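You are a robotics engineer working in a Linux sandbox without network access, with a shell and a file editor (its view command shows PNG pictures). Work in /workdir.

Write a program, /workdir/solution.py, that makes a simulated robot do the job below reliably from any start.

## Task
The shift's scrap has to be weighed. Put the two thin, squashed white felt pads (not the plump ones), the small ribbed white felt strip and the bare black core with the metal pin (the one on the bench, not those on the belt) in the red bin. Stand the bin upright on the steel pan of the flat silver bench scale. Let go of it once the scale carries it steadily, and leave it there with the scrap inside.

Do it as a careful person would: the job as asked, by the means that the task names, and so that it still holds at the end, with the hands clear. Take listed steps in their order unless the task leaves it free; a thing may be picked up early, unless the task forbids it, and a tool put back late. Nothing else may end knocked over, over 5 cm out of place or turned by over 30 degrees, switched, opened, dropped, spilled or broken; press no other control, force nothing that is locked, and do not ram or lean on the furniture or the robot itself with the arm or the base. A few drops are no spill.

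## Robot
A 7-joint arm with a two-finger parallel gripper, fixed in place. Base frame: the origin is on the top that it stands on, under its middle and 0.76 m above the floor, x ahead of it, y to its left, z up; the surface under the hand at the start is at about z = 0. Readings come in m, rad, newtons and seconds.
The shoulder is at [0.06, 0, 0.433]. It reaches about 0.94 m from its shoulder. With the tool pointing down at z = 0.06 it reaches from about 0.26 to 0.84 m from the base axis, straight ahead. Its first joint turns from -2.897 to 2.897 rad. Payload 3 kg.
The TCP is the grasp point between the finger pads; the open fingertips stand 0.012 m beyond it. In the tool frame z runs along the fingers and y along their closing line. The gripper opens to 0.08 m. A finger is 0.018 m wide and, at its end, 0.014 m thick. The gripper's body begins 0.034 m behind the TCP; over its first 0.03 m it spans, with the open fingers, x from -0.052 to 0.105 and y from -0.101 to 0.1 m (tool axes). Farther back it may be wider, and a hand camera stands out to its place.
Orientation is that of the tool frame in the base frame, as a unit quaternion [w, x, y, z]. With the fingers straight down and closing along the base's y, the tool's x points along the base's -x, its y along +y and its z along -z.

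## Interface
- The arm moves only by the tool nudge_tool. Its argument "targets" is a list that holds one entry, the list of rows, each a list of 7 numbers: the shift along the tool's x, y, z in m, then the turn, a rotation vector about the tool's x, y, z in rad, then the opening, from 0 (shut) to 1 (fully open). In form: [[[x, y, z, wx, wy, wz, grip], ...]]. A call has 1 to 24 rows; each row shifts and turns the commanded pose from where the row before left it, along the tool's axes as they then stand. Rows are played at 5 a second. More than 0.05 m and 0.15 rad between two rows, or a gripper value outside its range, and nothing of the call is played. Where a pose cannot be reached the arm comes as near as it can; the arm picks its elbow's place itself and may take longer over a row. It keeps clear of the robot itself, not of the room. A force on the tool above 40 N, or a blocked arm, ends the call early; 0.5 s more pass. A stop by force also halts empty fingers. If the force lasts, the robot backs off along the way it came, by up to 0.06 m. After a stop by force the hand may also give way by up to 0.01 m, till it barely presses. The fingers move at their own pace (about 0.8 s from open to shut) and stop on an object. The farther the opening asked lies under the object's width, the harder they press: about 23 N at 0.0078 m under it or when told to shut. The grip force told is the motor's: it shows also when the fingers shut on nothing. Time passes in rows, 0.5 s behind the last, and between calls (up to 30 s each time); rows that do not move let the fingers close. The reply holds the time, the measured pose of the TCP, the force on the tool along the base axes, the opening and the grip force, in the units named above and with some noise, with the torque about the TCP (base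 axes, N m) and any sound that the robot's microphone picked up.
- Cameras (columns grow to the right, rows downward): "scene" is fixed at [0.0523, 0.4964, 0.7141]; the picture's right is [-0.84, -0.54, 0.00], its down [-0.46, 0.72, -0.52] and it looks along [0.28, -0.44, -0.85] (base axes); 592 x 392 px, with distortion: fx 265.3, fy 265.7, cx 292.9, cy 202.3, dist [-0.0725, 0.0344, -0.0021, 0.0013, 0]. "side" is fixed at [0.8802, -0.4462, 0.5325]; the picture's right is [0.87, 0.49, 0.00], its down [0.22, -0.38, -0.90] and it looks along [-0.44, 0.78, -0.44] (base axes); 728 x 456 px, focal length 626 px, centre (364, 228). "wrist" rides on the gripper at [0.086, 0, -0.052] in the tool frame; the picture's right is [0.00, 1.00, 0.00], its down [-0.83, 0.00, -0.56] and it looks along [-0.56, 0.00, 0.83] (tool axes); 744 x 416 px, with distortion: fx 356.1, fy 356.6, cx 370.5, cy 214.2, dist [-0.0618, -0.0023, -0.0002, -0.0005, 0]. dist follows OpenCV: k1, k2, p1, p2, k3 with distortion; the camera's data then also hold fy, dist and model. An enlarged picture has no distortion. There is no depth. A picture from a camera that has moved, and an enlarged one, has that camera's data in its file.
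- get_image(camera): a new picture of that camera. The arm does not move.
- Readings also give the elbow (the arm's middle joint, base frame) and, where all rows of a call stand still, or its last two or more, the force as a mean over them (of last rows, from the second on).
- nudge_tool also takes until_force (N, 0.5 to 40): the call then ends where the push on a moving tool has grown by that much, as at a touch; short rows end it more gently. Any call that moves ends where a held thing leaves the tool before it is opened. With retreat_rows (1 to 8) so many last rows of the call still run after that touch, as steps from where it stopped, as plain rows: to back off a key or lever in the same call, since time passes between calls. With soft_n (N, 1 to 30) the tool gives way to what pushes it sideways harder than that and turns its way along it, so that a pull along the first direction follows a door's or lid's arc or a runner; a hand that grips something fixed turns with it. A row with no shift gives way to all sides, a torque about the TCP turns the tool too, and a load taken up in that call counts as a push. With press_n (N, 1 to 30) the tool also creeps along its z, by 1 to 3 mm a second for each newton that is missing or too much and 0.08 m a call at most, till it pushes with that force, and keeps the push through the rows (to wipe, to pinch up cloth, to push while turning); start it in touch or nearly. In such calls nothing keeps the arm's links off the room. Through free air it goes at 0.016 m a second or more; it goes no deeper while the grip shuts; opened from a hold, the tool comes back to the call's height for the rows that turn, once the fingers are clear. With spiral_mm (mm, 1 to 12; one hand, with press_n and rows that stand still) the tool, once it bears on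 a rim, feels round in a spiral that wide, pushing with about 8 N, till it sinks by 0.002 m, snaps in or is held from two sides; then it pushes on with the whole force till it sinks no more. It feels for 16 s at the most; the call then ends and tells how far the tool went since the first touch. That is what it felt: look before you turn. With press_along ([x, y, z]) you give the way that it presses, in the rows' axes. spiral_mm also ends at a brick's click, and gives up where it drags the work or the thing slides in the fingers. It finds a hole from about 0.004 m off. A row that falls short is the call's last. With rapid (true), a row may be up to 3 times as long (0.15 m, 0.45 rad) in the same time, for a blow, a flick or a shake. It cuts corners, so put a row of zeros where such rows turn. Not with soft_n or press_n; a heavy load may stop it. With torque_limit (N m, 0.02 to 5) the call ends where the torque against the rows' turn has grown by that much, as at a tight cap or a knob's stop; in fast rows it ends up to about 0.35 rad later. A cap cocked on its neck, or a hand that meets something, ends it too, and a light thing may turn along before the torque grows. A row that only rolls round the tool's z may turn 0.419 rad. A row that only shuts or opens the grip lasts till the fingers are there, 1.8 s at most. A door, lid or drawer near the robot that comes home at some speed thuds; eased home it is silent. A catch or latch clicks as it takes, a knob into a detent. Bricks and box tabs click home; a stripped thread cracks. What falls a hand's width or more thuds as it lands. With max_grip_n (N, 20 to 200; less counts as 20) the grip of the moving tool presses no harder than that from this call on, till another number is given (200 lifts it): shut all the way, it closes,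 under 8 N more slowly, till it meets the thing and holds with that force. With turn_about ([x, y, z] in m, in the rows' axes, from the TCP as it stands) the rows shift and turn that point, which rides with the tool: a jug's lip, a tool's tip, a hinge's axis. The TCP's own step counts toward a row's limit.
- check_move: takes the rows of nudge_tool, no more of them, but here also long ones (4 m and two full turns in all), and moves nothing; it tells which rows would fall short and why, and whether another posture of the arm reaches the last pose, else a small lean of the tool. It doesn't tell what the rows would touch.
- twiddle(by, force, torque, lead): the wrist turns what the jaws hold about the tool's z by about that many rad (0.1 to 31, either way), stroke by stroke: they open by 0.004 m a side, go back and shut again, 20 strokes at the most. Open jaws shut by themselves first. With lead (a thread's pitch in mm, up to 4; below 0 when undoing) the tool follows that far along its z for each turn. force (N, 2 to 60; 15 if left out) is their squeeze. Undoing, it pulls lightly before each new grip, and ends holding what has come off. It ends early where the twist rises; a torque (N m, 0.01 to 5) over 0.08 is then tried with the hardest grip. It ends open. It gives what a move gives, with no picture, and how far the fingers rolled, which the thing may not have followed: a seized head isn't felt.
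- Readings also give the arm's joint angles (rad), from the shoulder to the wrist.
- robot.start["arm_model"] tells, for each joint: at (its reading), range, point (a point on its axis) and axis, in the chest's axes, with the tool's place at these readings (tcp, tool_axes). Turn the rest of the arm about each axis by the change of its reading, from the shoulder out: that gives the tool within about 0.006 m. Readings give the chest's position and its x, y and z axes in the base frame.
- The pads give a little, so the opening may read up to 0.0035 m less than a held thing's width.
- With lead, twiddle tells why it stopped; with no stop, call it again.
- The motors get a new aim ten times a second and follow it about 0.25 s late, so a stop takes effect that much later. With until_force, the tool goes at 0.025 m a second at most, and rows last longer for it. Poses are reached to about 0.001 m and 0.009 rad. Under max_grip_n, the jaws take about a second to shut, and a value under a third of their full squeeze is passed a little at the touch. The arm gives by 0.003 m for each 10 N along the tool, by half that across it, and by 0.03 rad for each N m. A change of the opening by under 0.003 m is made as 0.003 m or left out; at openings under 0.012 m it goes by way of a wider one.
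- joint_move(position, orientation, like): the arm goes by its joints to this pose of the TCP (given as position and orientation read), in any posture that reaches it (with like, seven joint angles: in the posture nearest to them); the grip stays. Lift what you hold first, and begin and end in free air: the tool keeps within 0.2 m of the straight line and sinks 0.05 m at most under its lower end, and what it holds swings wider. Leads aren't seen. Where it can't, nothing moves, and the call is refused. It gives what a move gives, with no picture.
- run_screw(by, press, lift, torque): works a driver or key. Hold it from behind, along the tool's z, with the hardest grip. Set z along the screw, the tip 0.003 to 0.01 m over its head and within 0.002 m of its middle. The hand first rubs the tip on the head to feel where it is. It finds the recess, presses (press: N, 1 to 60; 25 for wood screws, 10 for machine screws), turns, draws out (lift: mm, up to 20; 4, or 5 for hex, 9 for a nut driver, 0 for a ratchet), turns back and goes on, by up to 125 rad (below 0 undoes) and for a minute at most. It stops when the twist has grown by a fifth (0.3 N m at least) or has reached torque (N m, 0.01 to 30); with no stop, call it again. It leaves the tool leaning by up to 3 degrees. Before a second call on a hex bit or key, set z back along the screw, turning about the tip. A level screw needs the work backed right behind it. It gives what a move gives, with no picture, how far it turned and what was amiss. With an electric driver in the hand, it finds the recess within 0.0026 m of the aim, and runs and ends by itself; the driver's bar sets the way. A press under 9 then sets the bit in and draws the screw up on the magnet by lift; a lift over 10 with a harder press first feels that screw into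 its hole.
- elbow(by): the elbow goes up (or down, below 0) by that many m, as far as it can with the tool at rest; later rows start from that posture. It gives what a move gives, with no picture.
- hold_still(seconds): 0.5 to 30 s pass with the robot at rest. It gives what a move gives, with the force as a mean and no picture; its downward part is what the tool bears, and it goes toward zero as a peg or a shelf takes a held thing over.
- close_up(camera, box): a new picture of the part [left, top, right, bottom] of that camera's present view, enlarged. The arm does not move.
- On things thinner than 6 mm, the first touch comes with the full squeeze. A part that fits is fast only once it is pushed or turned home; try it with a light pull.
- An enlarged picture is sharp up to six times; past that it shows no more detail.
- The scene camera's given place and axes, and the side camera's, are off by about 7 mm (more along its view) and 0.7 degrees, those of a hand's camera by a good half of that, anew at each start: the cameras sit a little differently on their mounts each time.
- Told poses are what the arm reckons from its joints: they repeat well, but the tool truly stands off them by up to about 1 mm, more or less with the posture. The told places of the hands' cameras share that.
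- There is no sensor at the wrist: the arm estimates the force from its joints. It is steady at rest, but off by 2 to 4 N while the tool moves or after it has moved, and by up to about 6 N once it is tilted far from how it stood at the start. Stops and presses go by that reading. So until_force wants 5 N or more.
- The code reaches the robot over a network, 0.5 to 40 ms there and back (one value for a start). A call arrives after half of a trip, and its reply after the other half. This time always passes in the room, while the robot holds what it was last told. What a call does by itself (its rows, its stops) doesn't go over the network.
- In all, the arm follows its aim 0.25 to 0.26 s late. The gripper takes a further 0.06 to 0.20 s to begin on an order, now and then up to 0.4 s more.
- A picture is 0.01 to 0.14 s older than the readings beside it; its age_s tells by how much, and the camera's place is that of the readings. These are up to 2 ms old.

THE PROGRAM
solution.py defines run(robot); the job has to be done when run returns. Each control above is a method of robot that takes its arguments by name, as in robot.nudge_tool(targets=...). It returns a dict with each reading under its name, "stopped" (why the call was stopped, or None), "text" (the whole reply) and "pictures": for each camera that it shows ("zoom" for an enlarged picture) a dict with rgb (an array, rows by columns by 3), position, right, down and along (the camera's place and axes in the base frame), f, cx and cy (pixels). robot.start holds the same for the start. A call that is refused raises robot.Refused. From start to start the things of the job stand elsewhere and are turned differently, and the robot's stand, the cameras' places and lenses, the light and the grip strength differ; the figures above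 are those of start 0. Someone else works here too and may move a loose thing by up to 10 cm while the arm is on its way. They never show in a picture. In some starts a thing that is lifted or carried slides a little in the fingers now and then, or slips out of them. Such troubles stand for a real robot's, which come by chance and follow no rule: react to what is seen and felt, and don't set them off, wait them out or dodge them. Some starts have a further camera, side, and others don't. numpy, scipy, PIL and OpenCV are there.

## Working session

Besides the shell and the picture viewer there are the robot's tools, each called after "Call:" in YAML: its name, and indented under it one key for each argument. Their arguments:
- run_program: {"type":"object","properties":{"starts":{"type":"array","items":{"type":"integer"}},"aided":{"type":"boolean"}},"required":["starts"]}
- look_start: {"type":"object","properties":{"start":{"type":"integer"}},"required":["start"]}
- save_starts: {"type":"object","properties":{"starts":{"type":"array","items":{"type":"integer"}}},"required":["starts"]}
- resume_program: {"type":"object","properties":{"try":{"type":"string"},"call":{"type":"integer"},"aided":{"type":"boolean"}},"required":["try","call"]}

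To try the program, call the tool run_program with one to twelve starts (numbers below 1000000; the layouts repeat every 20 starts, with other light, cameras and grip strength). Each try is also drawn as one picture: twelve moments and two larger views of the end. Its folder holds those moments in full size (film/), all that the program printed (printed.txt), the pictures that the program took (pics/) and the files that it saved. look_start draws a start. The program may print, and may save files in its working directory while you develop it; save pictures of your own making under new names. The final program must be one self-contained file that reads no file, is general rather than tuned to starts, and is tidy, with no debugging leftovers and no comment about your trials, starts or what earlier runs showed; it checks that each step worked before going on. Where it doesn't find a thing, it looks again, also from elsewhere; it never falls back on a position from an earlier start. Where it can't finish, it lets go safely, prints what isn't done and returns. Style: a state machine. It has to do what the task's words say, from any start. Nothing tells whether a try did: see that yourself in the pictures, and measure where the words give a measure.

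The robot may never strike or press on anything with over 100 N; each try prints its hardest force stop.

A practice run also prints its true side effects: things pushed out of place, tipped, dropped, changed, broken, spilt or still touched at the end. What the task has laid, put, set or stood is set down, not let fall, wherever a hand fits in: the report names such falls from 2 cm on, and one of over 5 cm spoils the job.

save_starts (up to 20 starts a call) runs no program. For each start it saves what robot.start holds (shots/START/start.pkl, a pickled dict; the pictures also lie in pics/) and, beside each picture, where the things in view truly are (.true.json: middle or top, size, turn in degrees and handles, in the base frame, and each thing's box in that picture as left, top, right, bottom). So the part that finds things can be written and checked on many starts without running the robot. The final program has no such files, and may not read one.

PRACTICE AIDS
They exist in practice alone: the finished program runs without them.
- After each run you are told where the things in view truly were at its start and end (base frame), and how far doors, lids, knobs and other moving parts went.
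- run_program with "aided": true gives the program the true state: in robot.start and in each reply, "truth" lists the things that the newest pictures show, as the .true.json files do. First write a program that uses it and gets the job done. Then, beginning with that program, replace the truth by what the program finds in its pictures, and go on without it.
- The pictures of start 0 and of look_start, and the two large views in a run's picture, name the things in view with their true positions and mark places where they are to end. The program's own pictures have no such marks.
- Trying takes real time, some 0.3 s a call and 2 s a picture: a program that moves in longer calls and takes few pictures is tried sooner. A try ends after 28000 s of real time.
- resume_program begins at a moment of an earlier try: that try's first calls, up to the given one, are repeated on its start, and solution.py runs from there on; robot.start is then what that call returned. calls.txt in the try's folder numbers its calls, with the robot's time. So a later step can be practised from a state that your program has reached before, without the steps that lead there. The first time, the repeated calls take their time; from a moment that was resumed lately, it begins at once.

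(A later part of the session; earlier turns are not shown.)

View /tmp/s1.png

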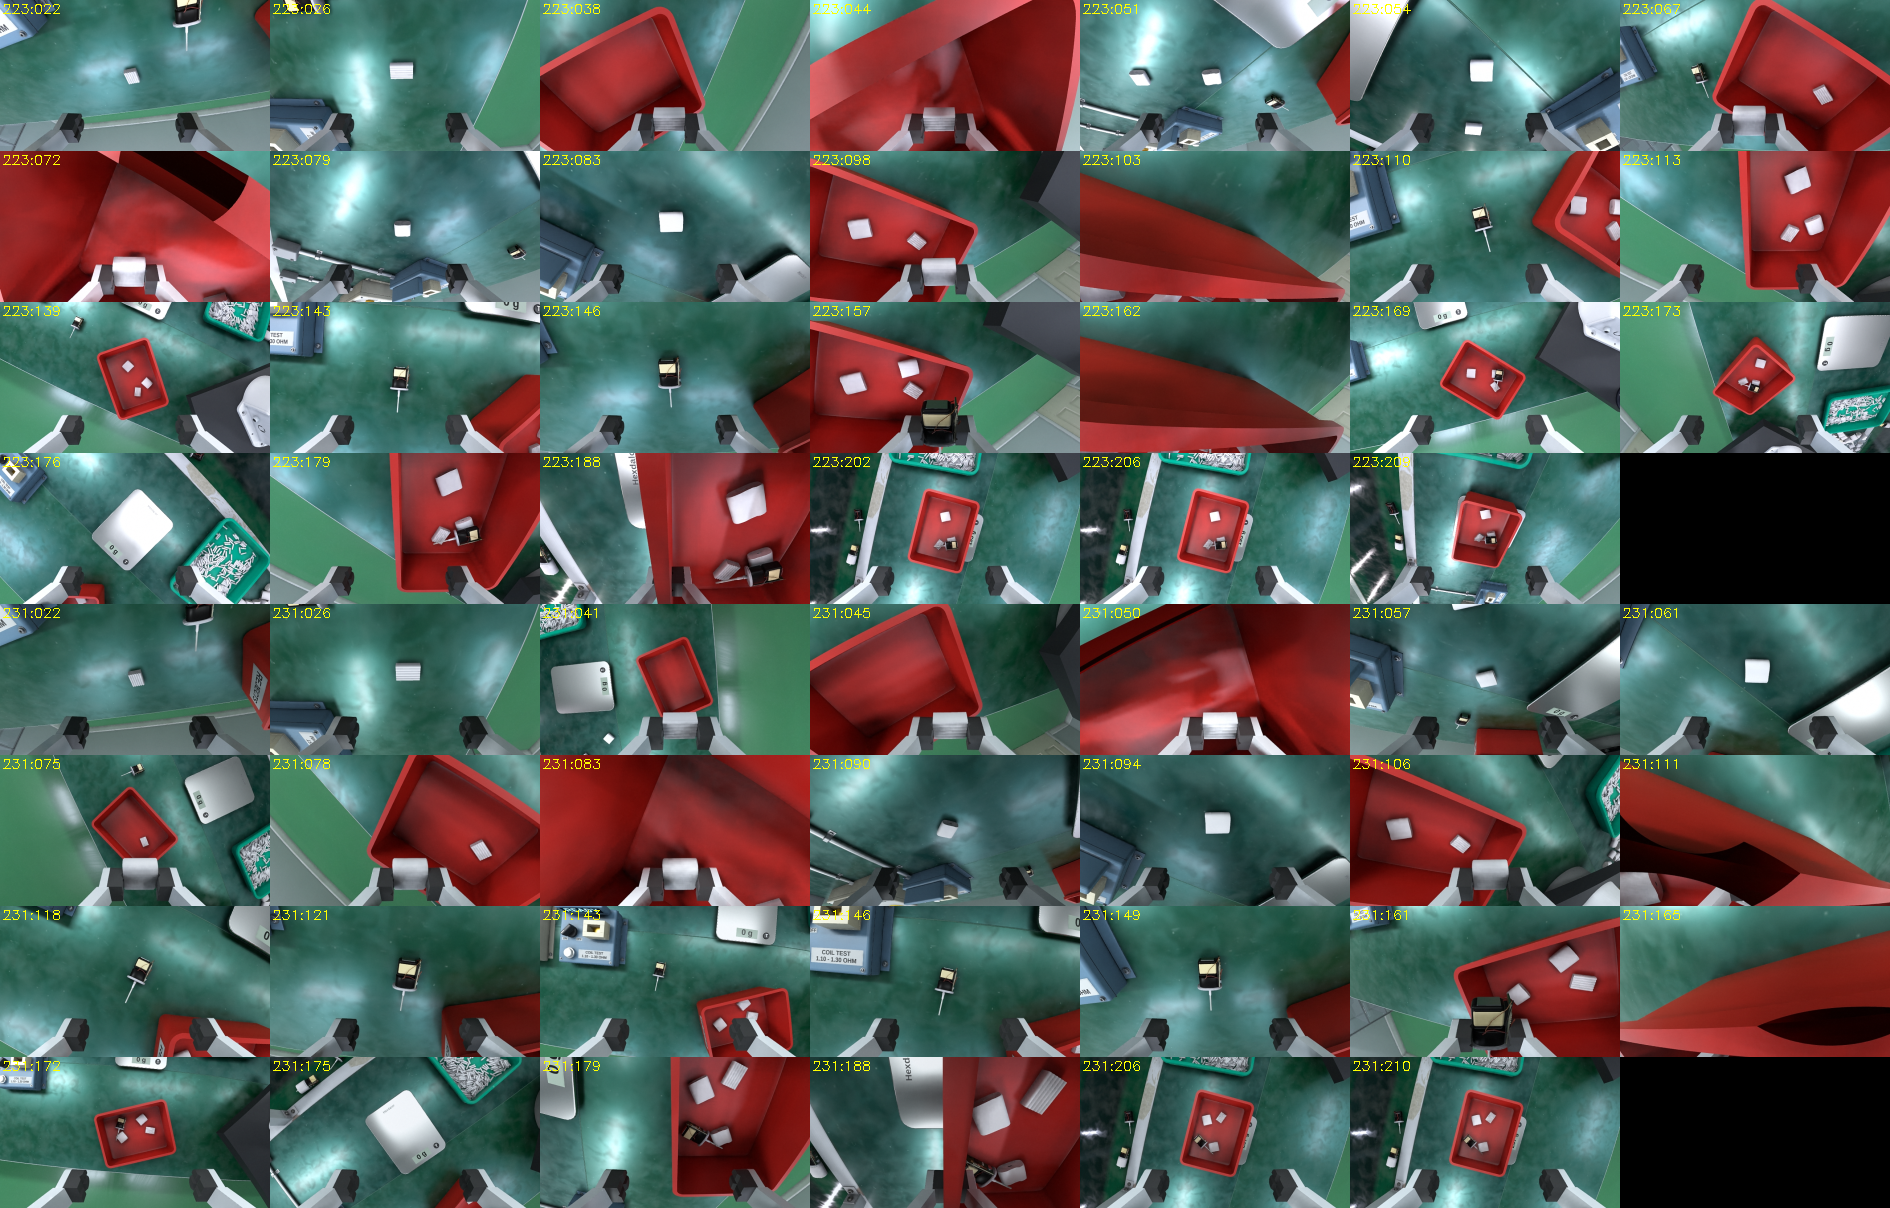

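View /tmp/s2.png

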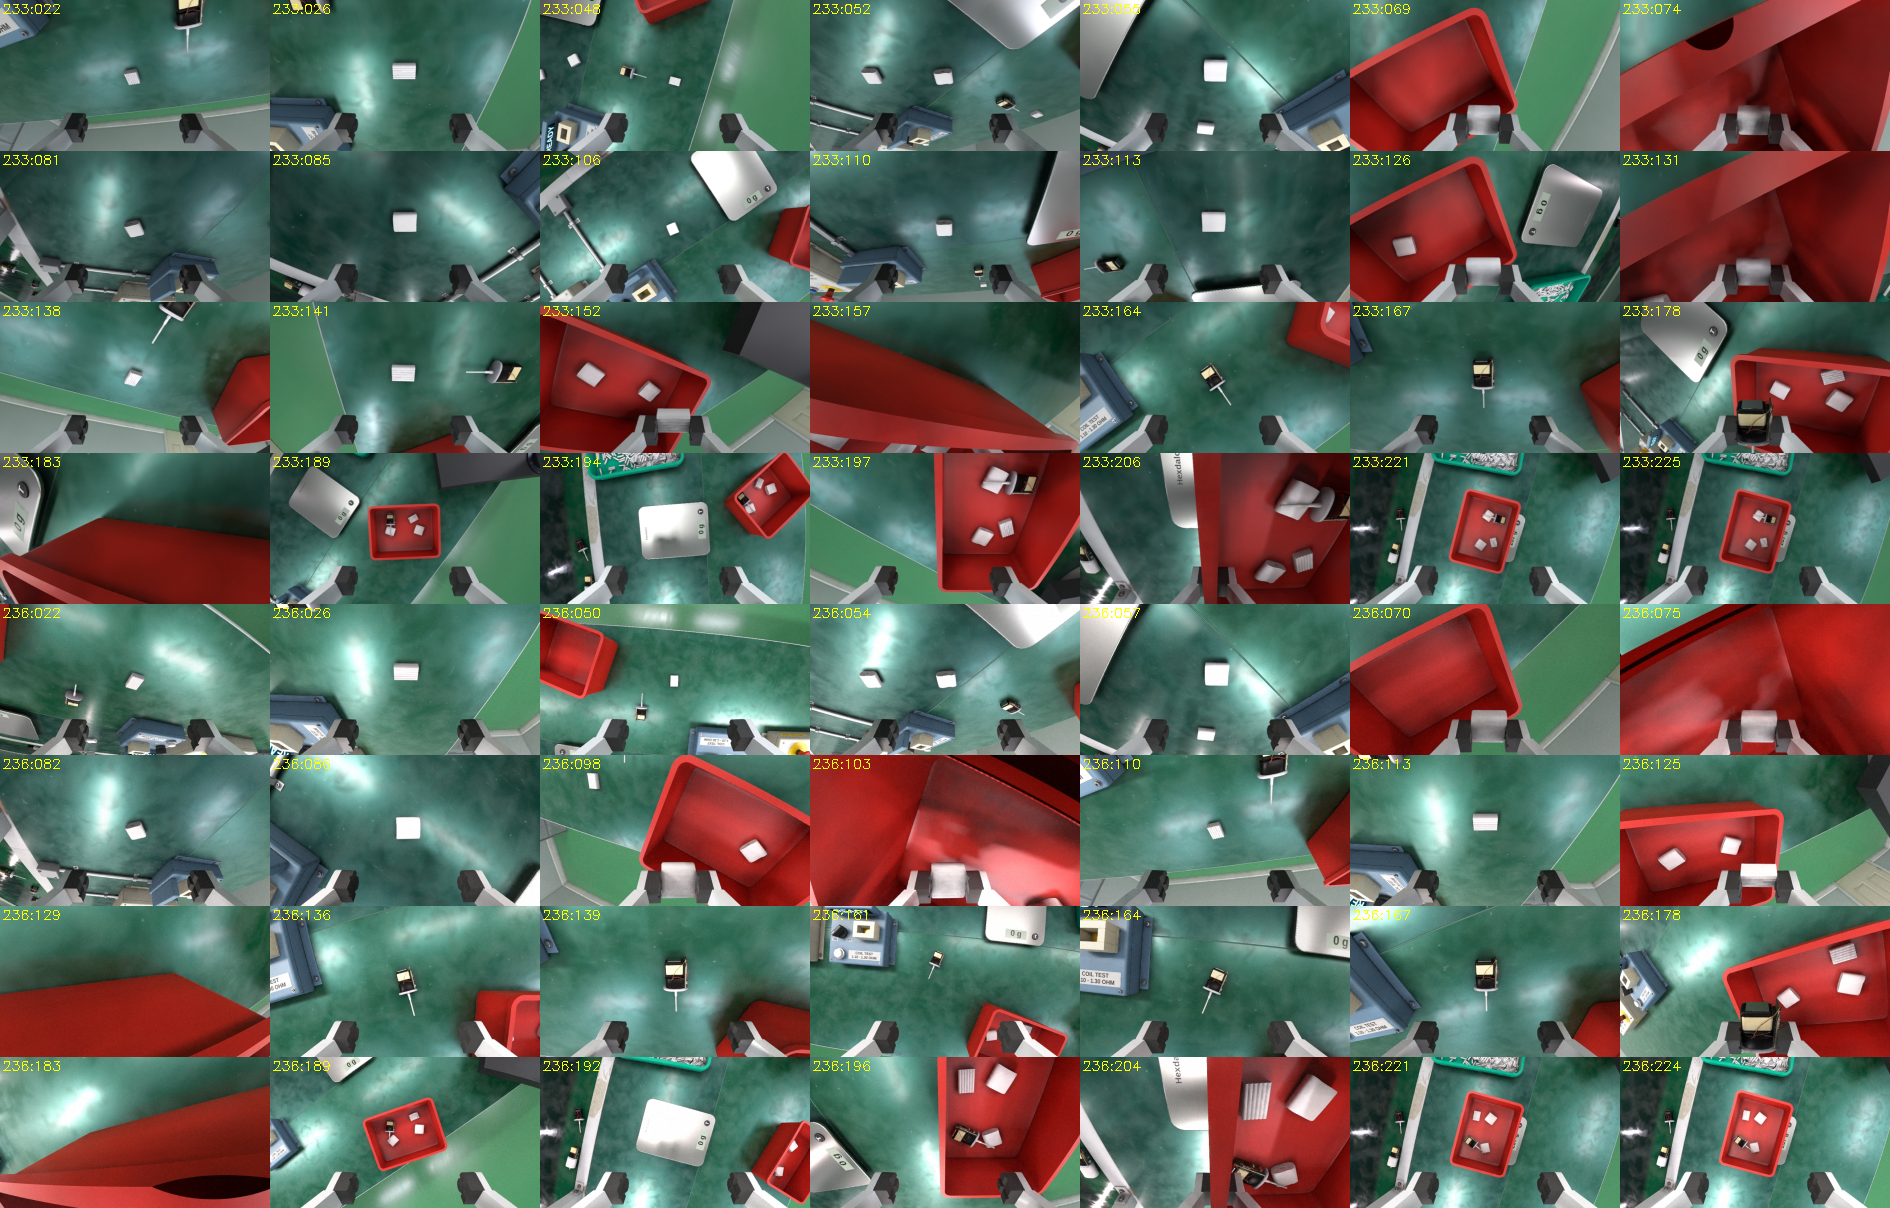

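View /tmp/s3.png

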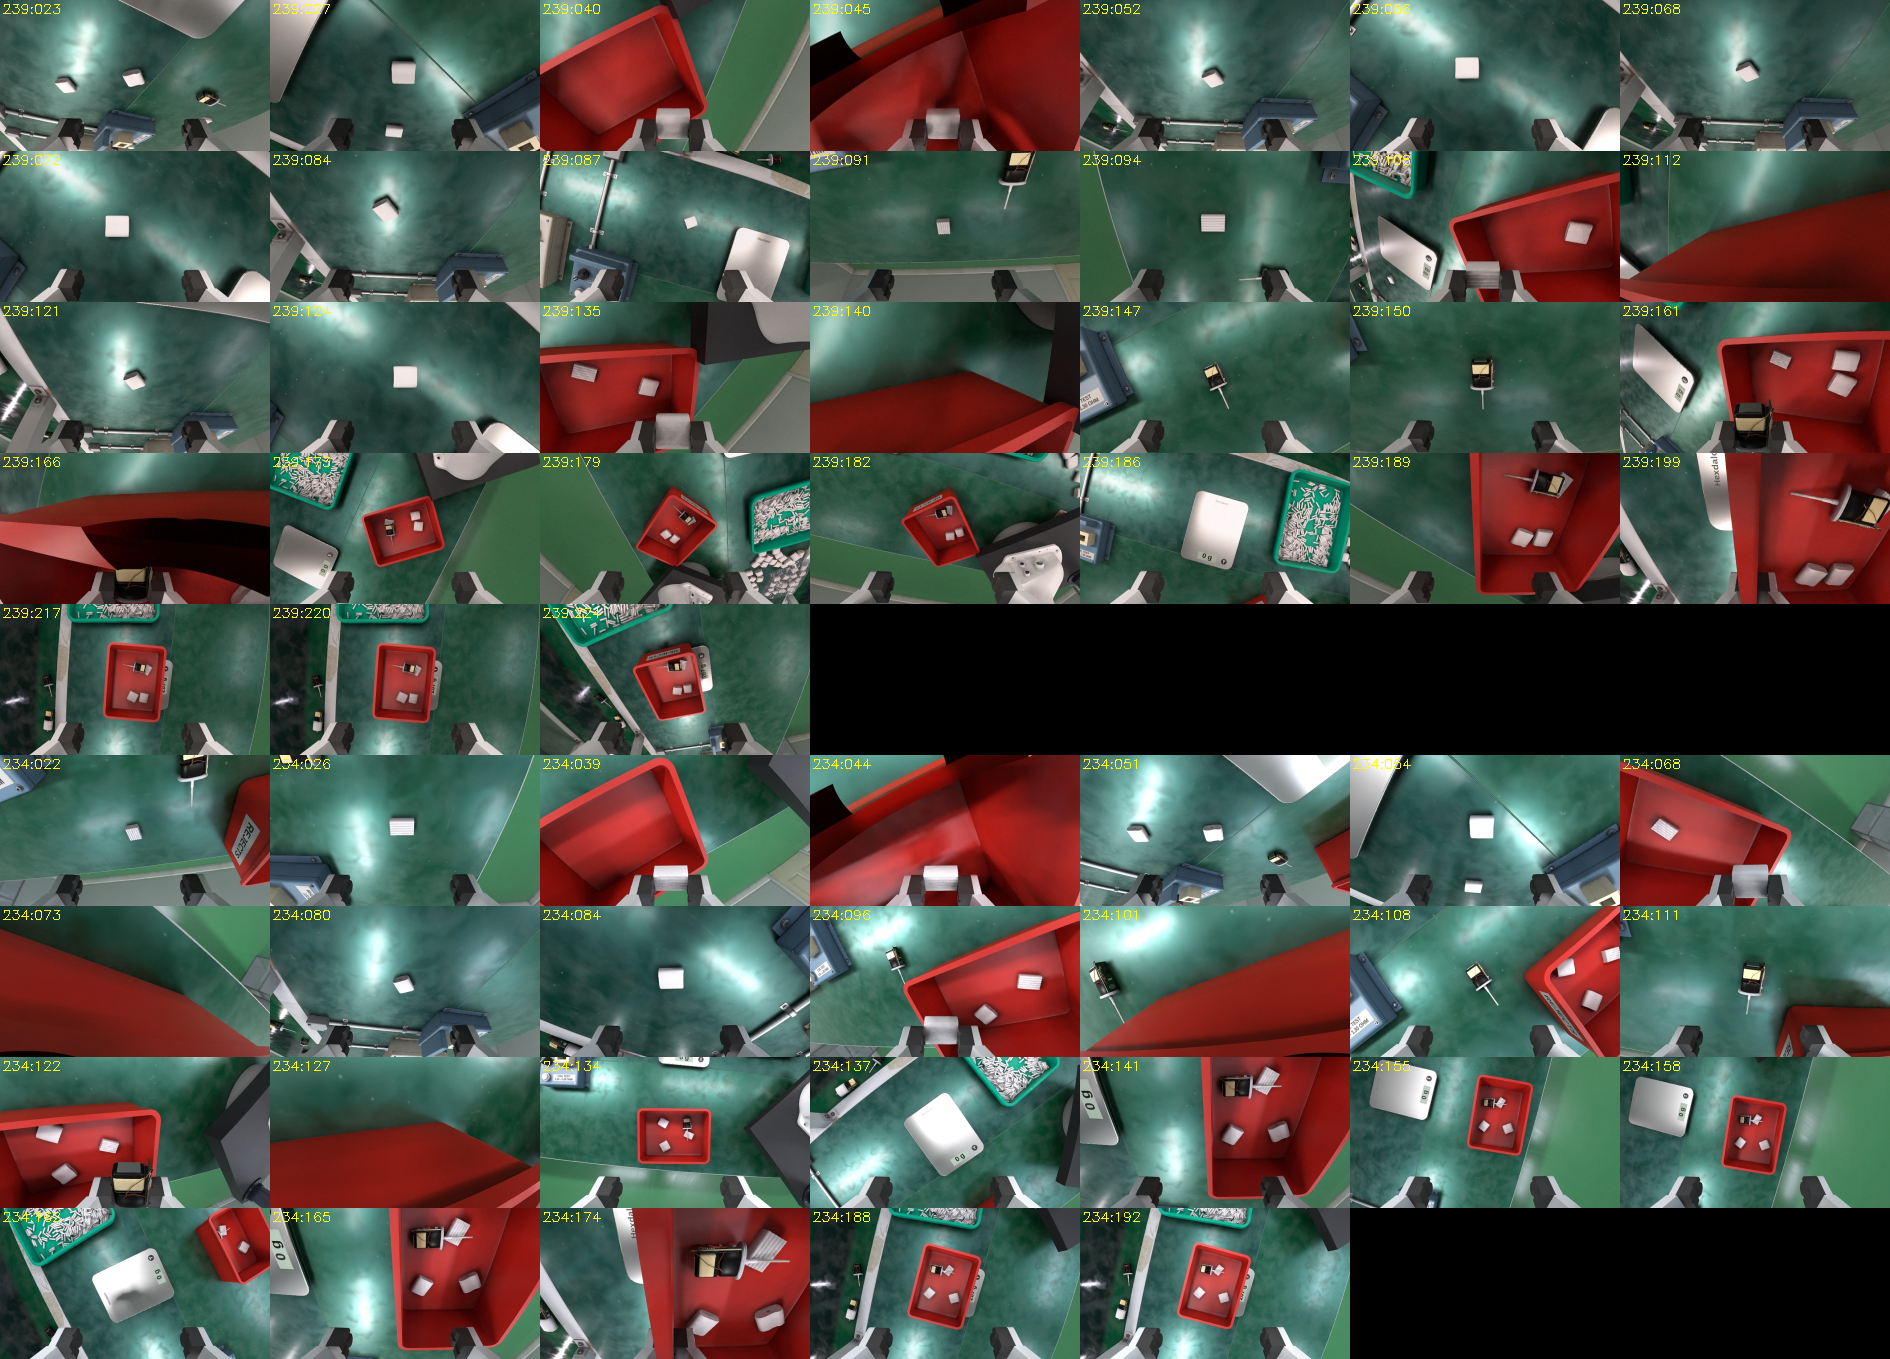

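View /tmp/s4.png

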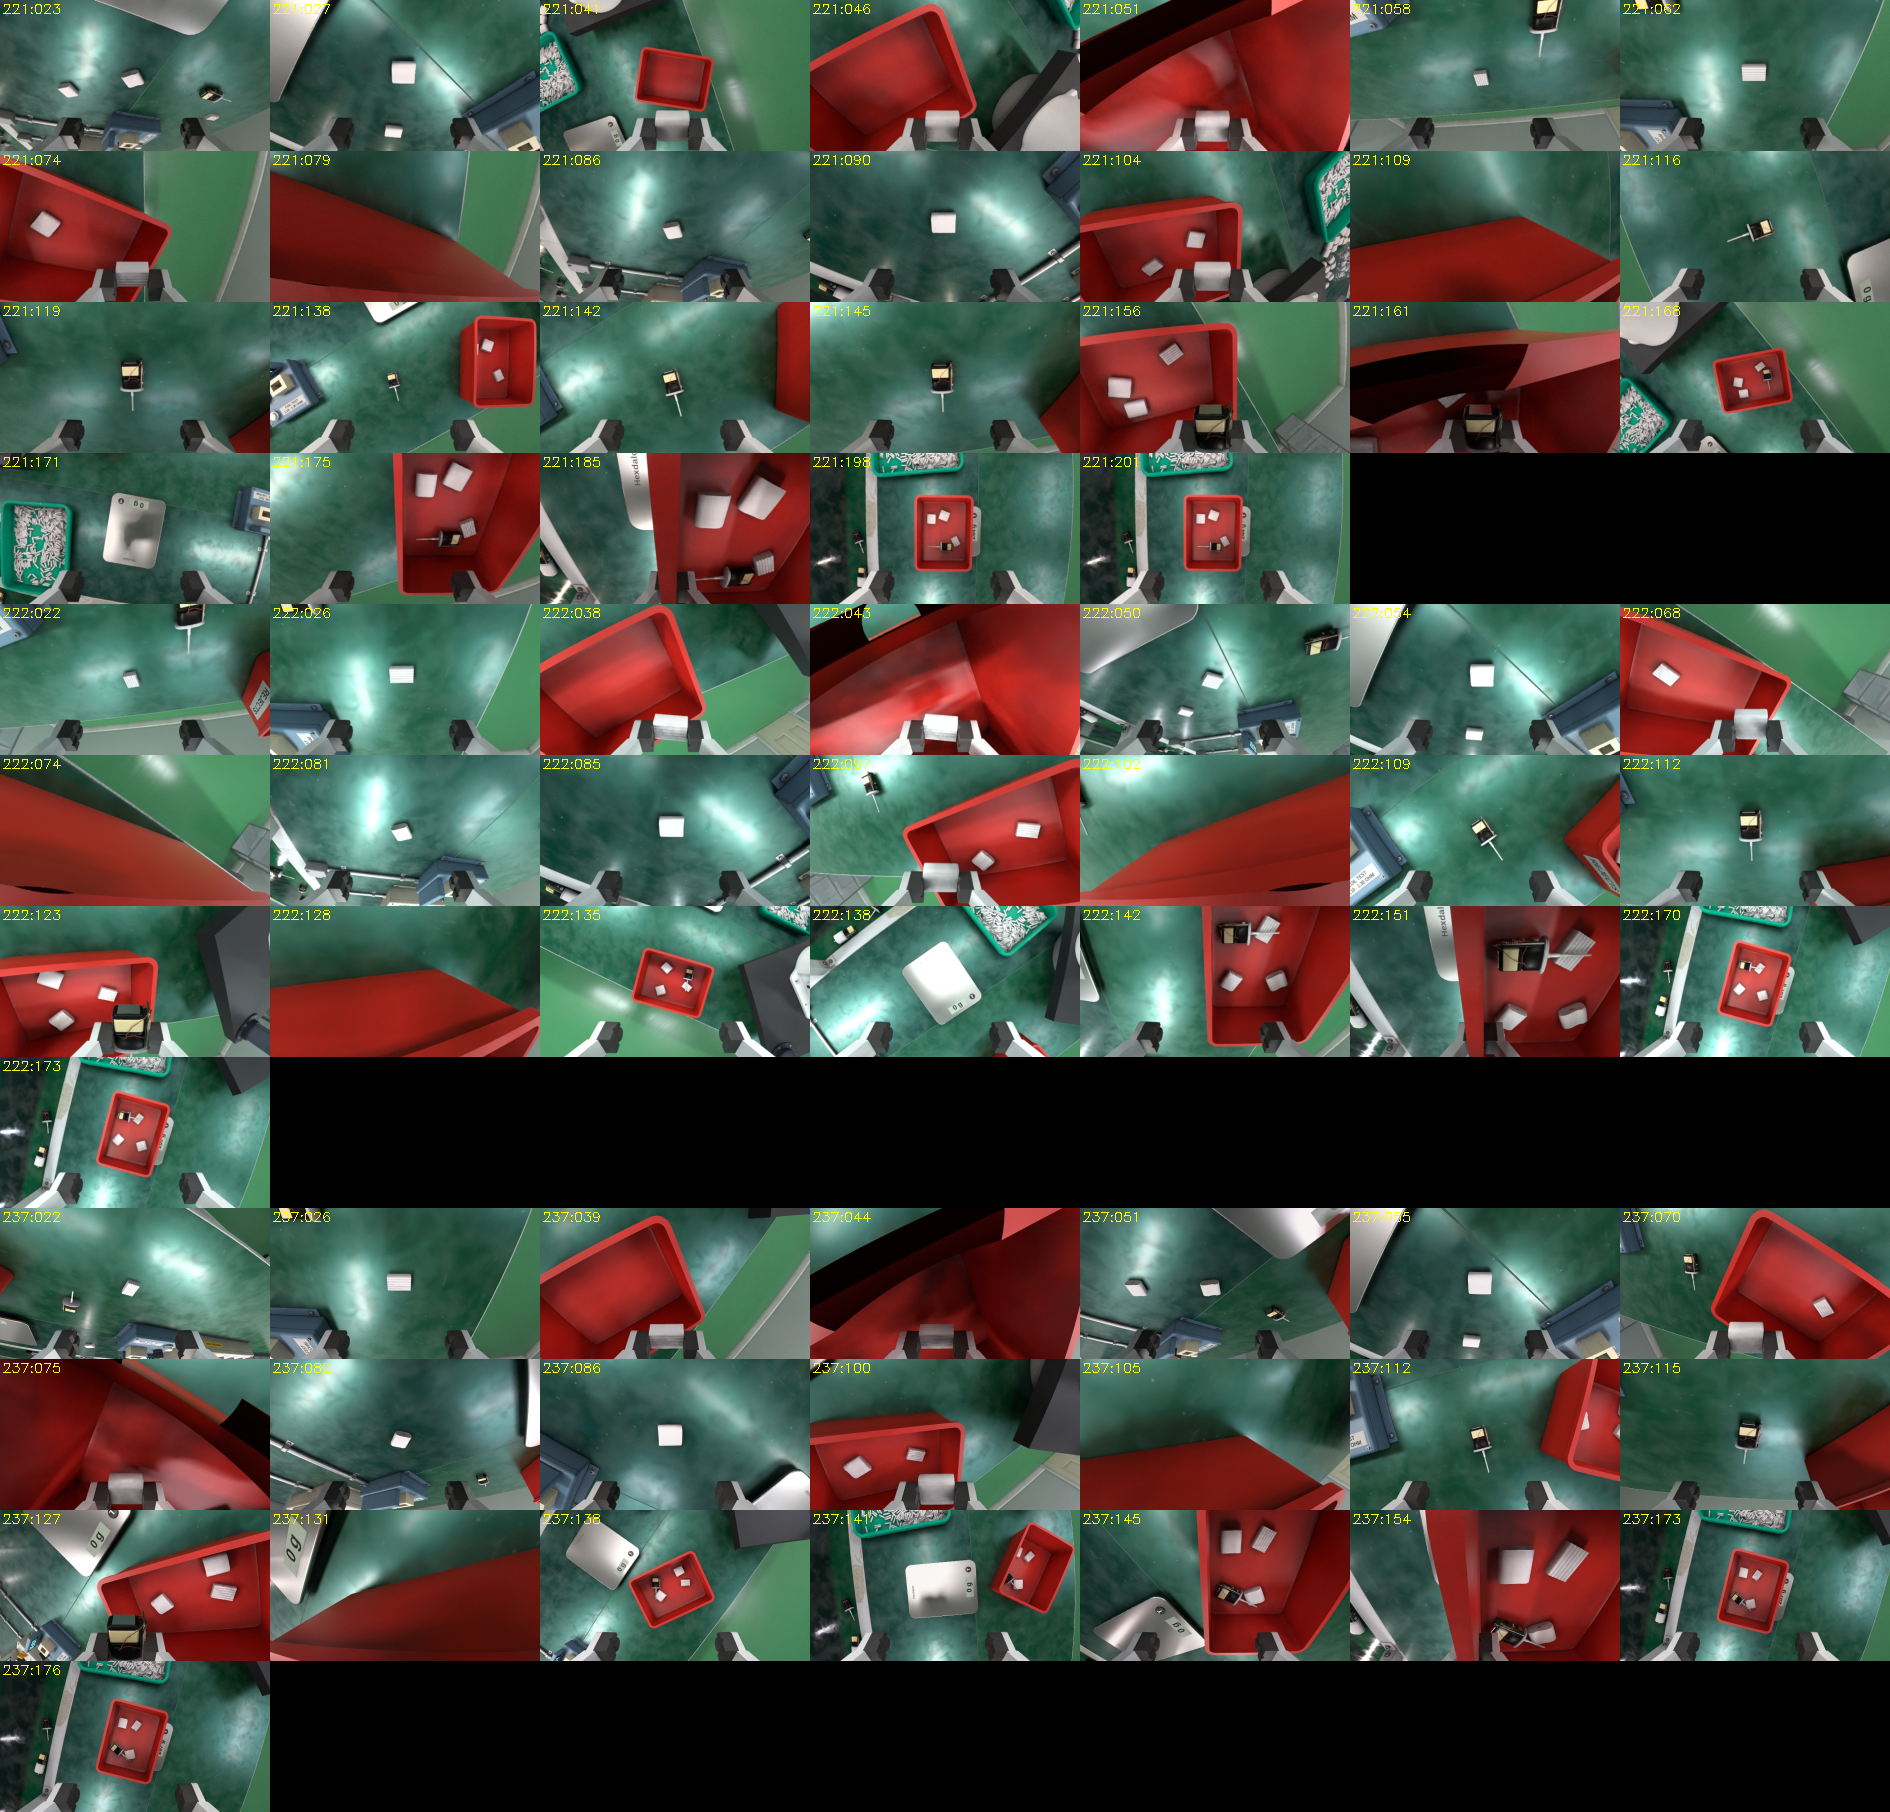

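```bash
cd /workdir && python - <<'EOF'
short={'nudge_tool':'n','hold_still':'h','check_move':'c','get_image':'|','joint_move':'J','elbow':'e'}
for s in (221,222,223,229,231,233,234,236,237,239):
    L=[l.split() for l in open(f'runs/046_start{s}/calls.txt')]
    print(s,''.join(short.get(l[3],'?') for l in L[16:]))
L=open('runs/046_start234/calls.txt').read().splitlines()
print('\n'.join(L[115:135]))
EOF
cmp solution.py dev/final_v2.py && echo "final in place"; python -c "import ast;ast.parse(open('/workdir/solution.py').read())"
```

```text
221 cn|cn|cnnnnhhcncn|cnn|cnn|nnncn|cn|cnnnnhhcn|cnn|nnncn|cn|cnnnnhhhcnn|cnn|nnncn|cn|cnnnnhhcnnhhnncn|cn|cn|cnnnnhhcn|cnn|nnncn|cn|cnn|cnnnncn|nnnnhhnnncn|cn|
222 cn|cn|cnnnnhhcn|cnn|nnncn|cn|cnnnnhhhhcn|cnn|nnncn|cn|cnnnnhhcn|cnn|nnncn|cn|cnnnnhhcn|cnn|nnncn|cn|cn|cnnnncn|nnnnnhhhhhhnnncn|cn|
223 cn|cn|cnnnnhhcn|cnn|nnncn|cn|cnnnnhhcn|cnn|nnncn|cn|cnnnnhhhhhcn|cnn|nnncn|cn|cnnnncnnnnnhhhhhhnnncn|cn|cn|cnnnnhhcn|cnn|nnnecn|cn|cn|cn|cnnnncn|nnnnnhhnnncn|cn|cn|
229 cn|cn|cnnnnhhcn|cnn|nnncn|cn|cnnnnhhcn|cnn|nnncn|cn|cnnnnhhhhhcn|cnn|nnncn|cn|cnnnnhhcn|cnn|nnncn|cn|cn|cnnnncn|nnnnnhhhhnnncn|cn|
231 cn|cn|cnnnnhhcncn|cn|cnn|nnncn|cn|cnnnnhhcncn|cn|cnn|nnncn|cn|cnnnnhhcn|cnn|nnncn|cn|cnnnnhhnhhnhhnnncn|cn|cn|cnnnnhhcn|cnn|nnncn|cn|cn|cnnnncn|nnnnnhhhhhhnnncn|cn|
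233 cn|cn|cnnnnhhhcnnhhnncn|cn|cn|cnnnnhhhcn|cnn|nnncn|cn|cnnnnhhhcnnhhnncn|cn|cn|cnnnnhhhcn|cnn|nnncn|cn|cnnnnhhcn|cnn|nnncn|cn|cnnnnhhcn|cnn|nnncn|Jcn|cn|cnnnncn|nnnnhhhhnnncn|cn|
234 cn|cn|cnnnnhhcn|cnn|nnncn|cn|cnnnnhhhcn|cnn|nnncn|cn|cnnnnhhcn|cnn|nnncn|cn|cnnnnhhcn|cnn|nnncn|cn|cn|cnnnncnnnncn|cn|cn|cn|cnnnncn|nnnnnhhnnncn|cn|
236 cn|cn|cnnnnhhnhhnhhnnncn|cn|cn|cnnnnhhcn|cnn|nnncn|cn|cnnnnhhcn|cnn|nnncn|cn|cnnnnhhcn|cnn|nnncn|cn|cnnnnhhnhhnhhnnncn|cn|cn|cnnnnhhcn|cnn|nnncn|cn|cn|cnnnncn|nnnnnhhhhnnncn|cn|
237 cn|cn|cnnnnhhcn|cnn|nnncn|cn|cnnnnhhhhcn|cnn|nnncn|cn|cnnnnhhhhcn|cnn|nnncn|cn|cnnnnhhcn|cnn|nnncn|cn|cn|cnnnncn|nnnnnhhhhhhnnncn|cn|
239 cn|cn|cnnnnhhhcn|cnn|nnncn|cn|cnnnnncn|cn|cnnnnncn|cn|cn|cn|cnnnnhhcnn|cnn|nnnecn|cn|cnnnnhhcn|cnn|nnncn|cn|cnnnnhhcn|cnn|nnnecn|Jcnn|cn|cn|cn|cnnnncnn|nnnnnhhhhhhnnncn|cn|cn|
116 161.5 s check_move
117 164.3 s nudge_tool
118 164.3 s get_image
119 164.6 s check_move
120 165.4 s nudge_tool
121 166.5 s nudge_tool
122 170.2 s nudge_tool
123 171.4 s nudge_tool
124 171.5 s check_move
125 172.8 s nudge_tool
126 174.1 s nudge_tool
127 175.6 s nudge_tool
128 176.8 s nudge_tool
129 177.0 s check_move
130 179.3 s nudge_tool
131 179.3 s get_image
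132 179.9 s check_move
133 181.2 s nudge_tool
134 181.2 s get_image
135 182.1 s check_move
final in place
```

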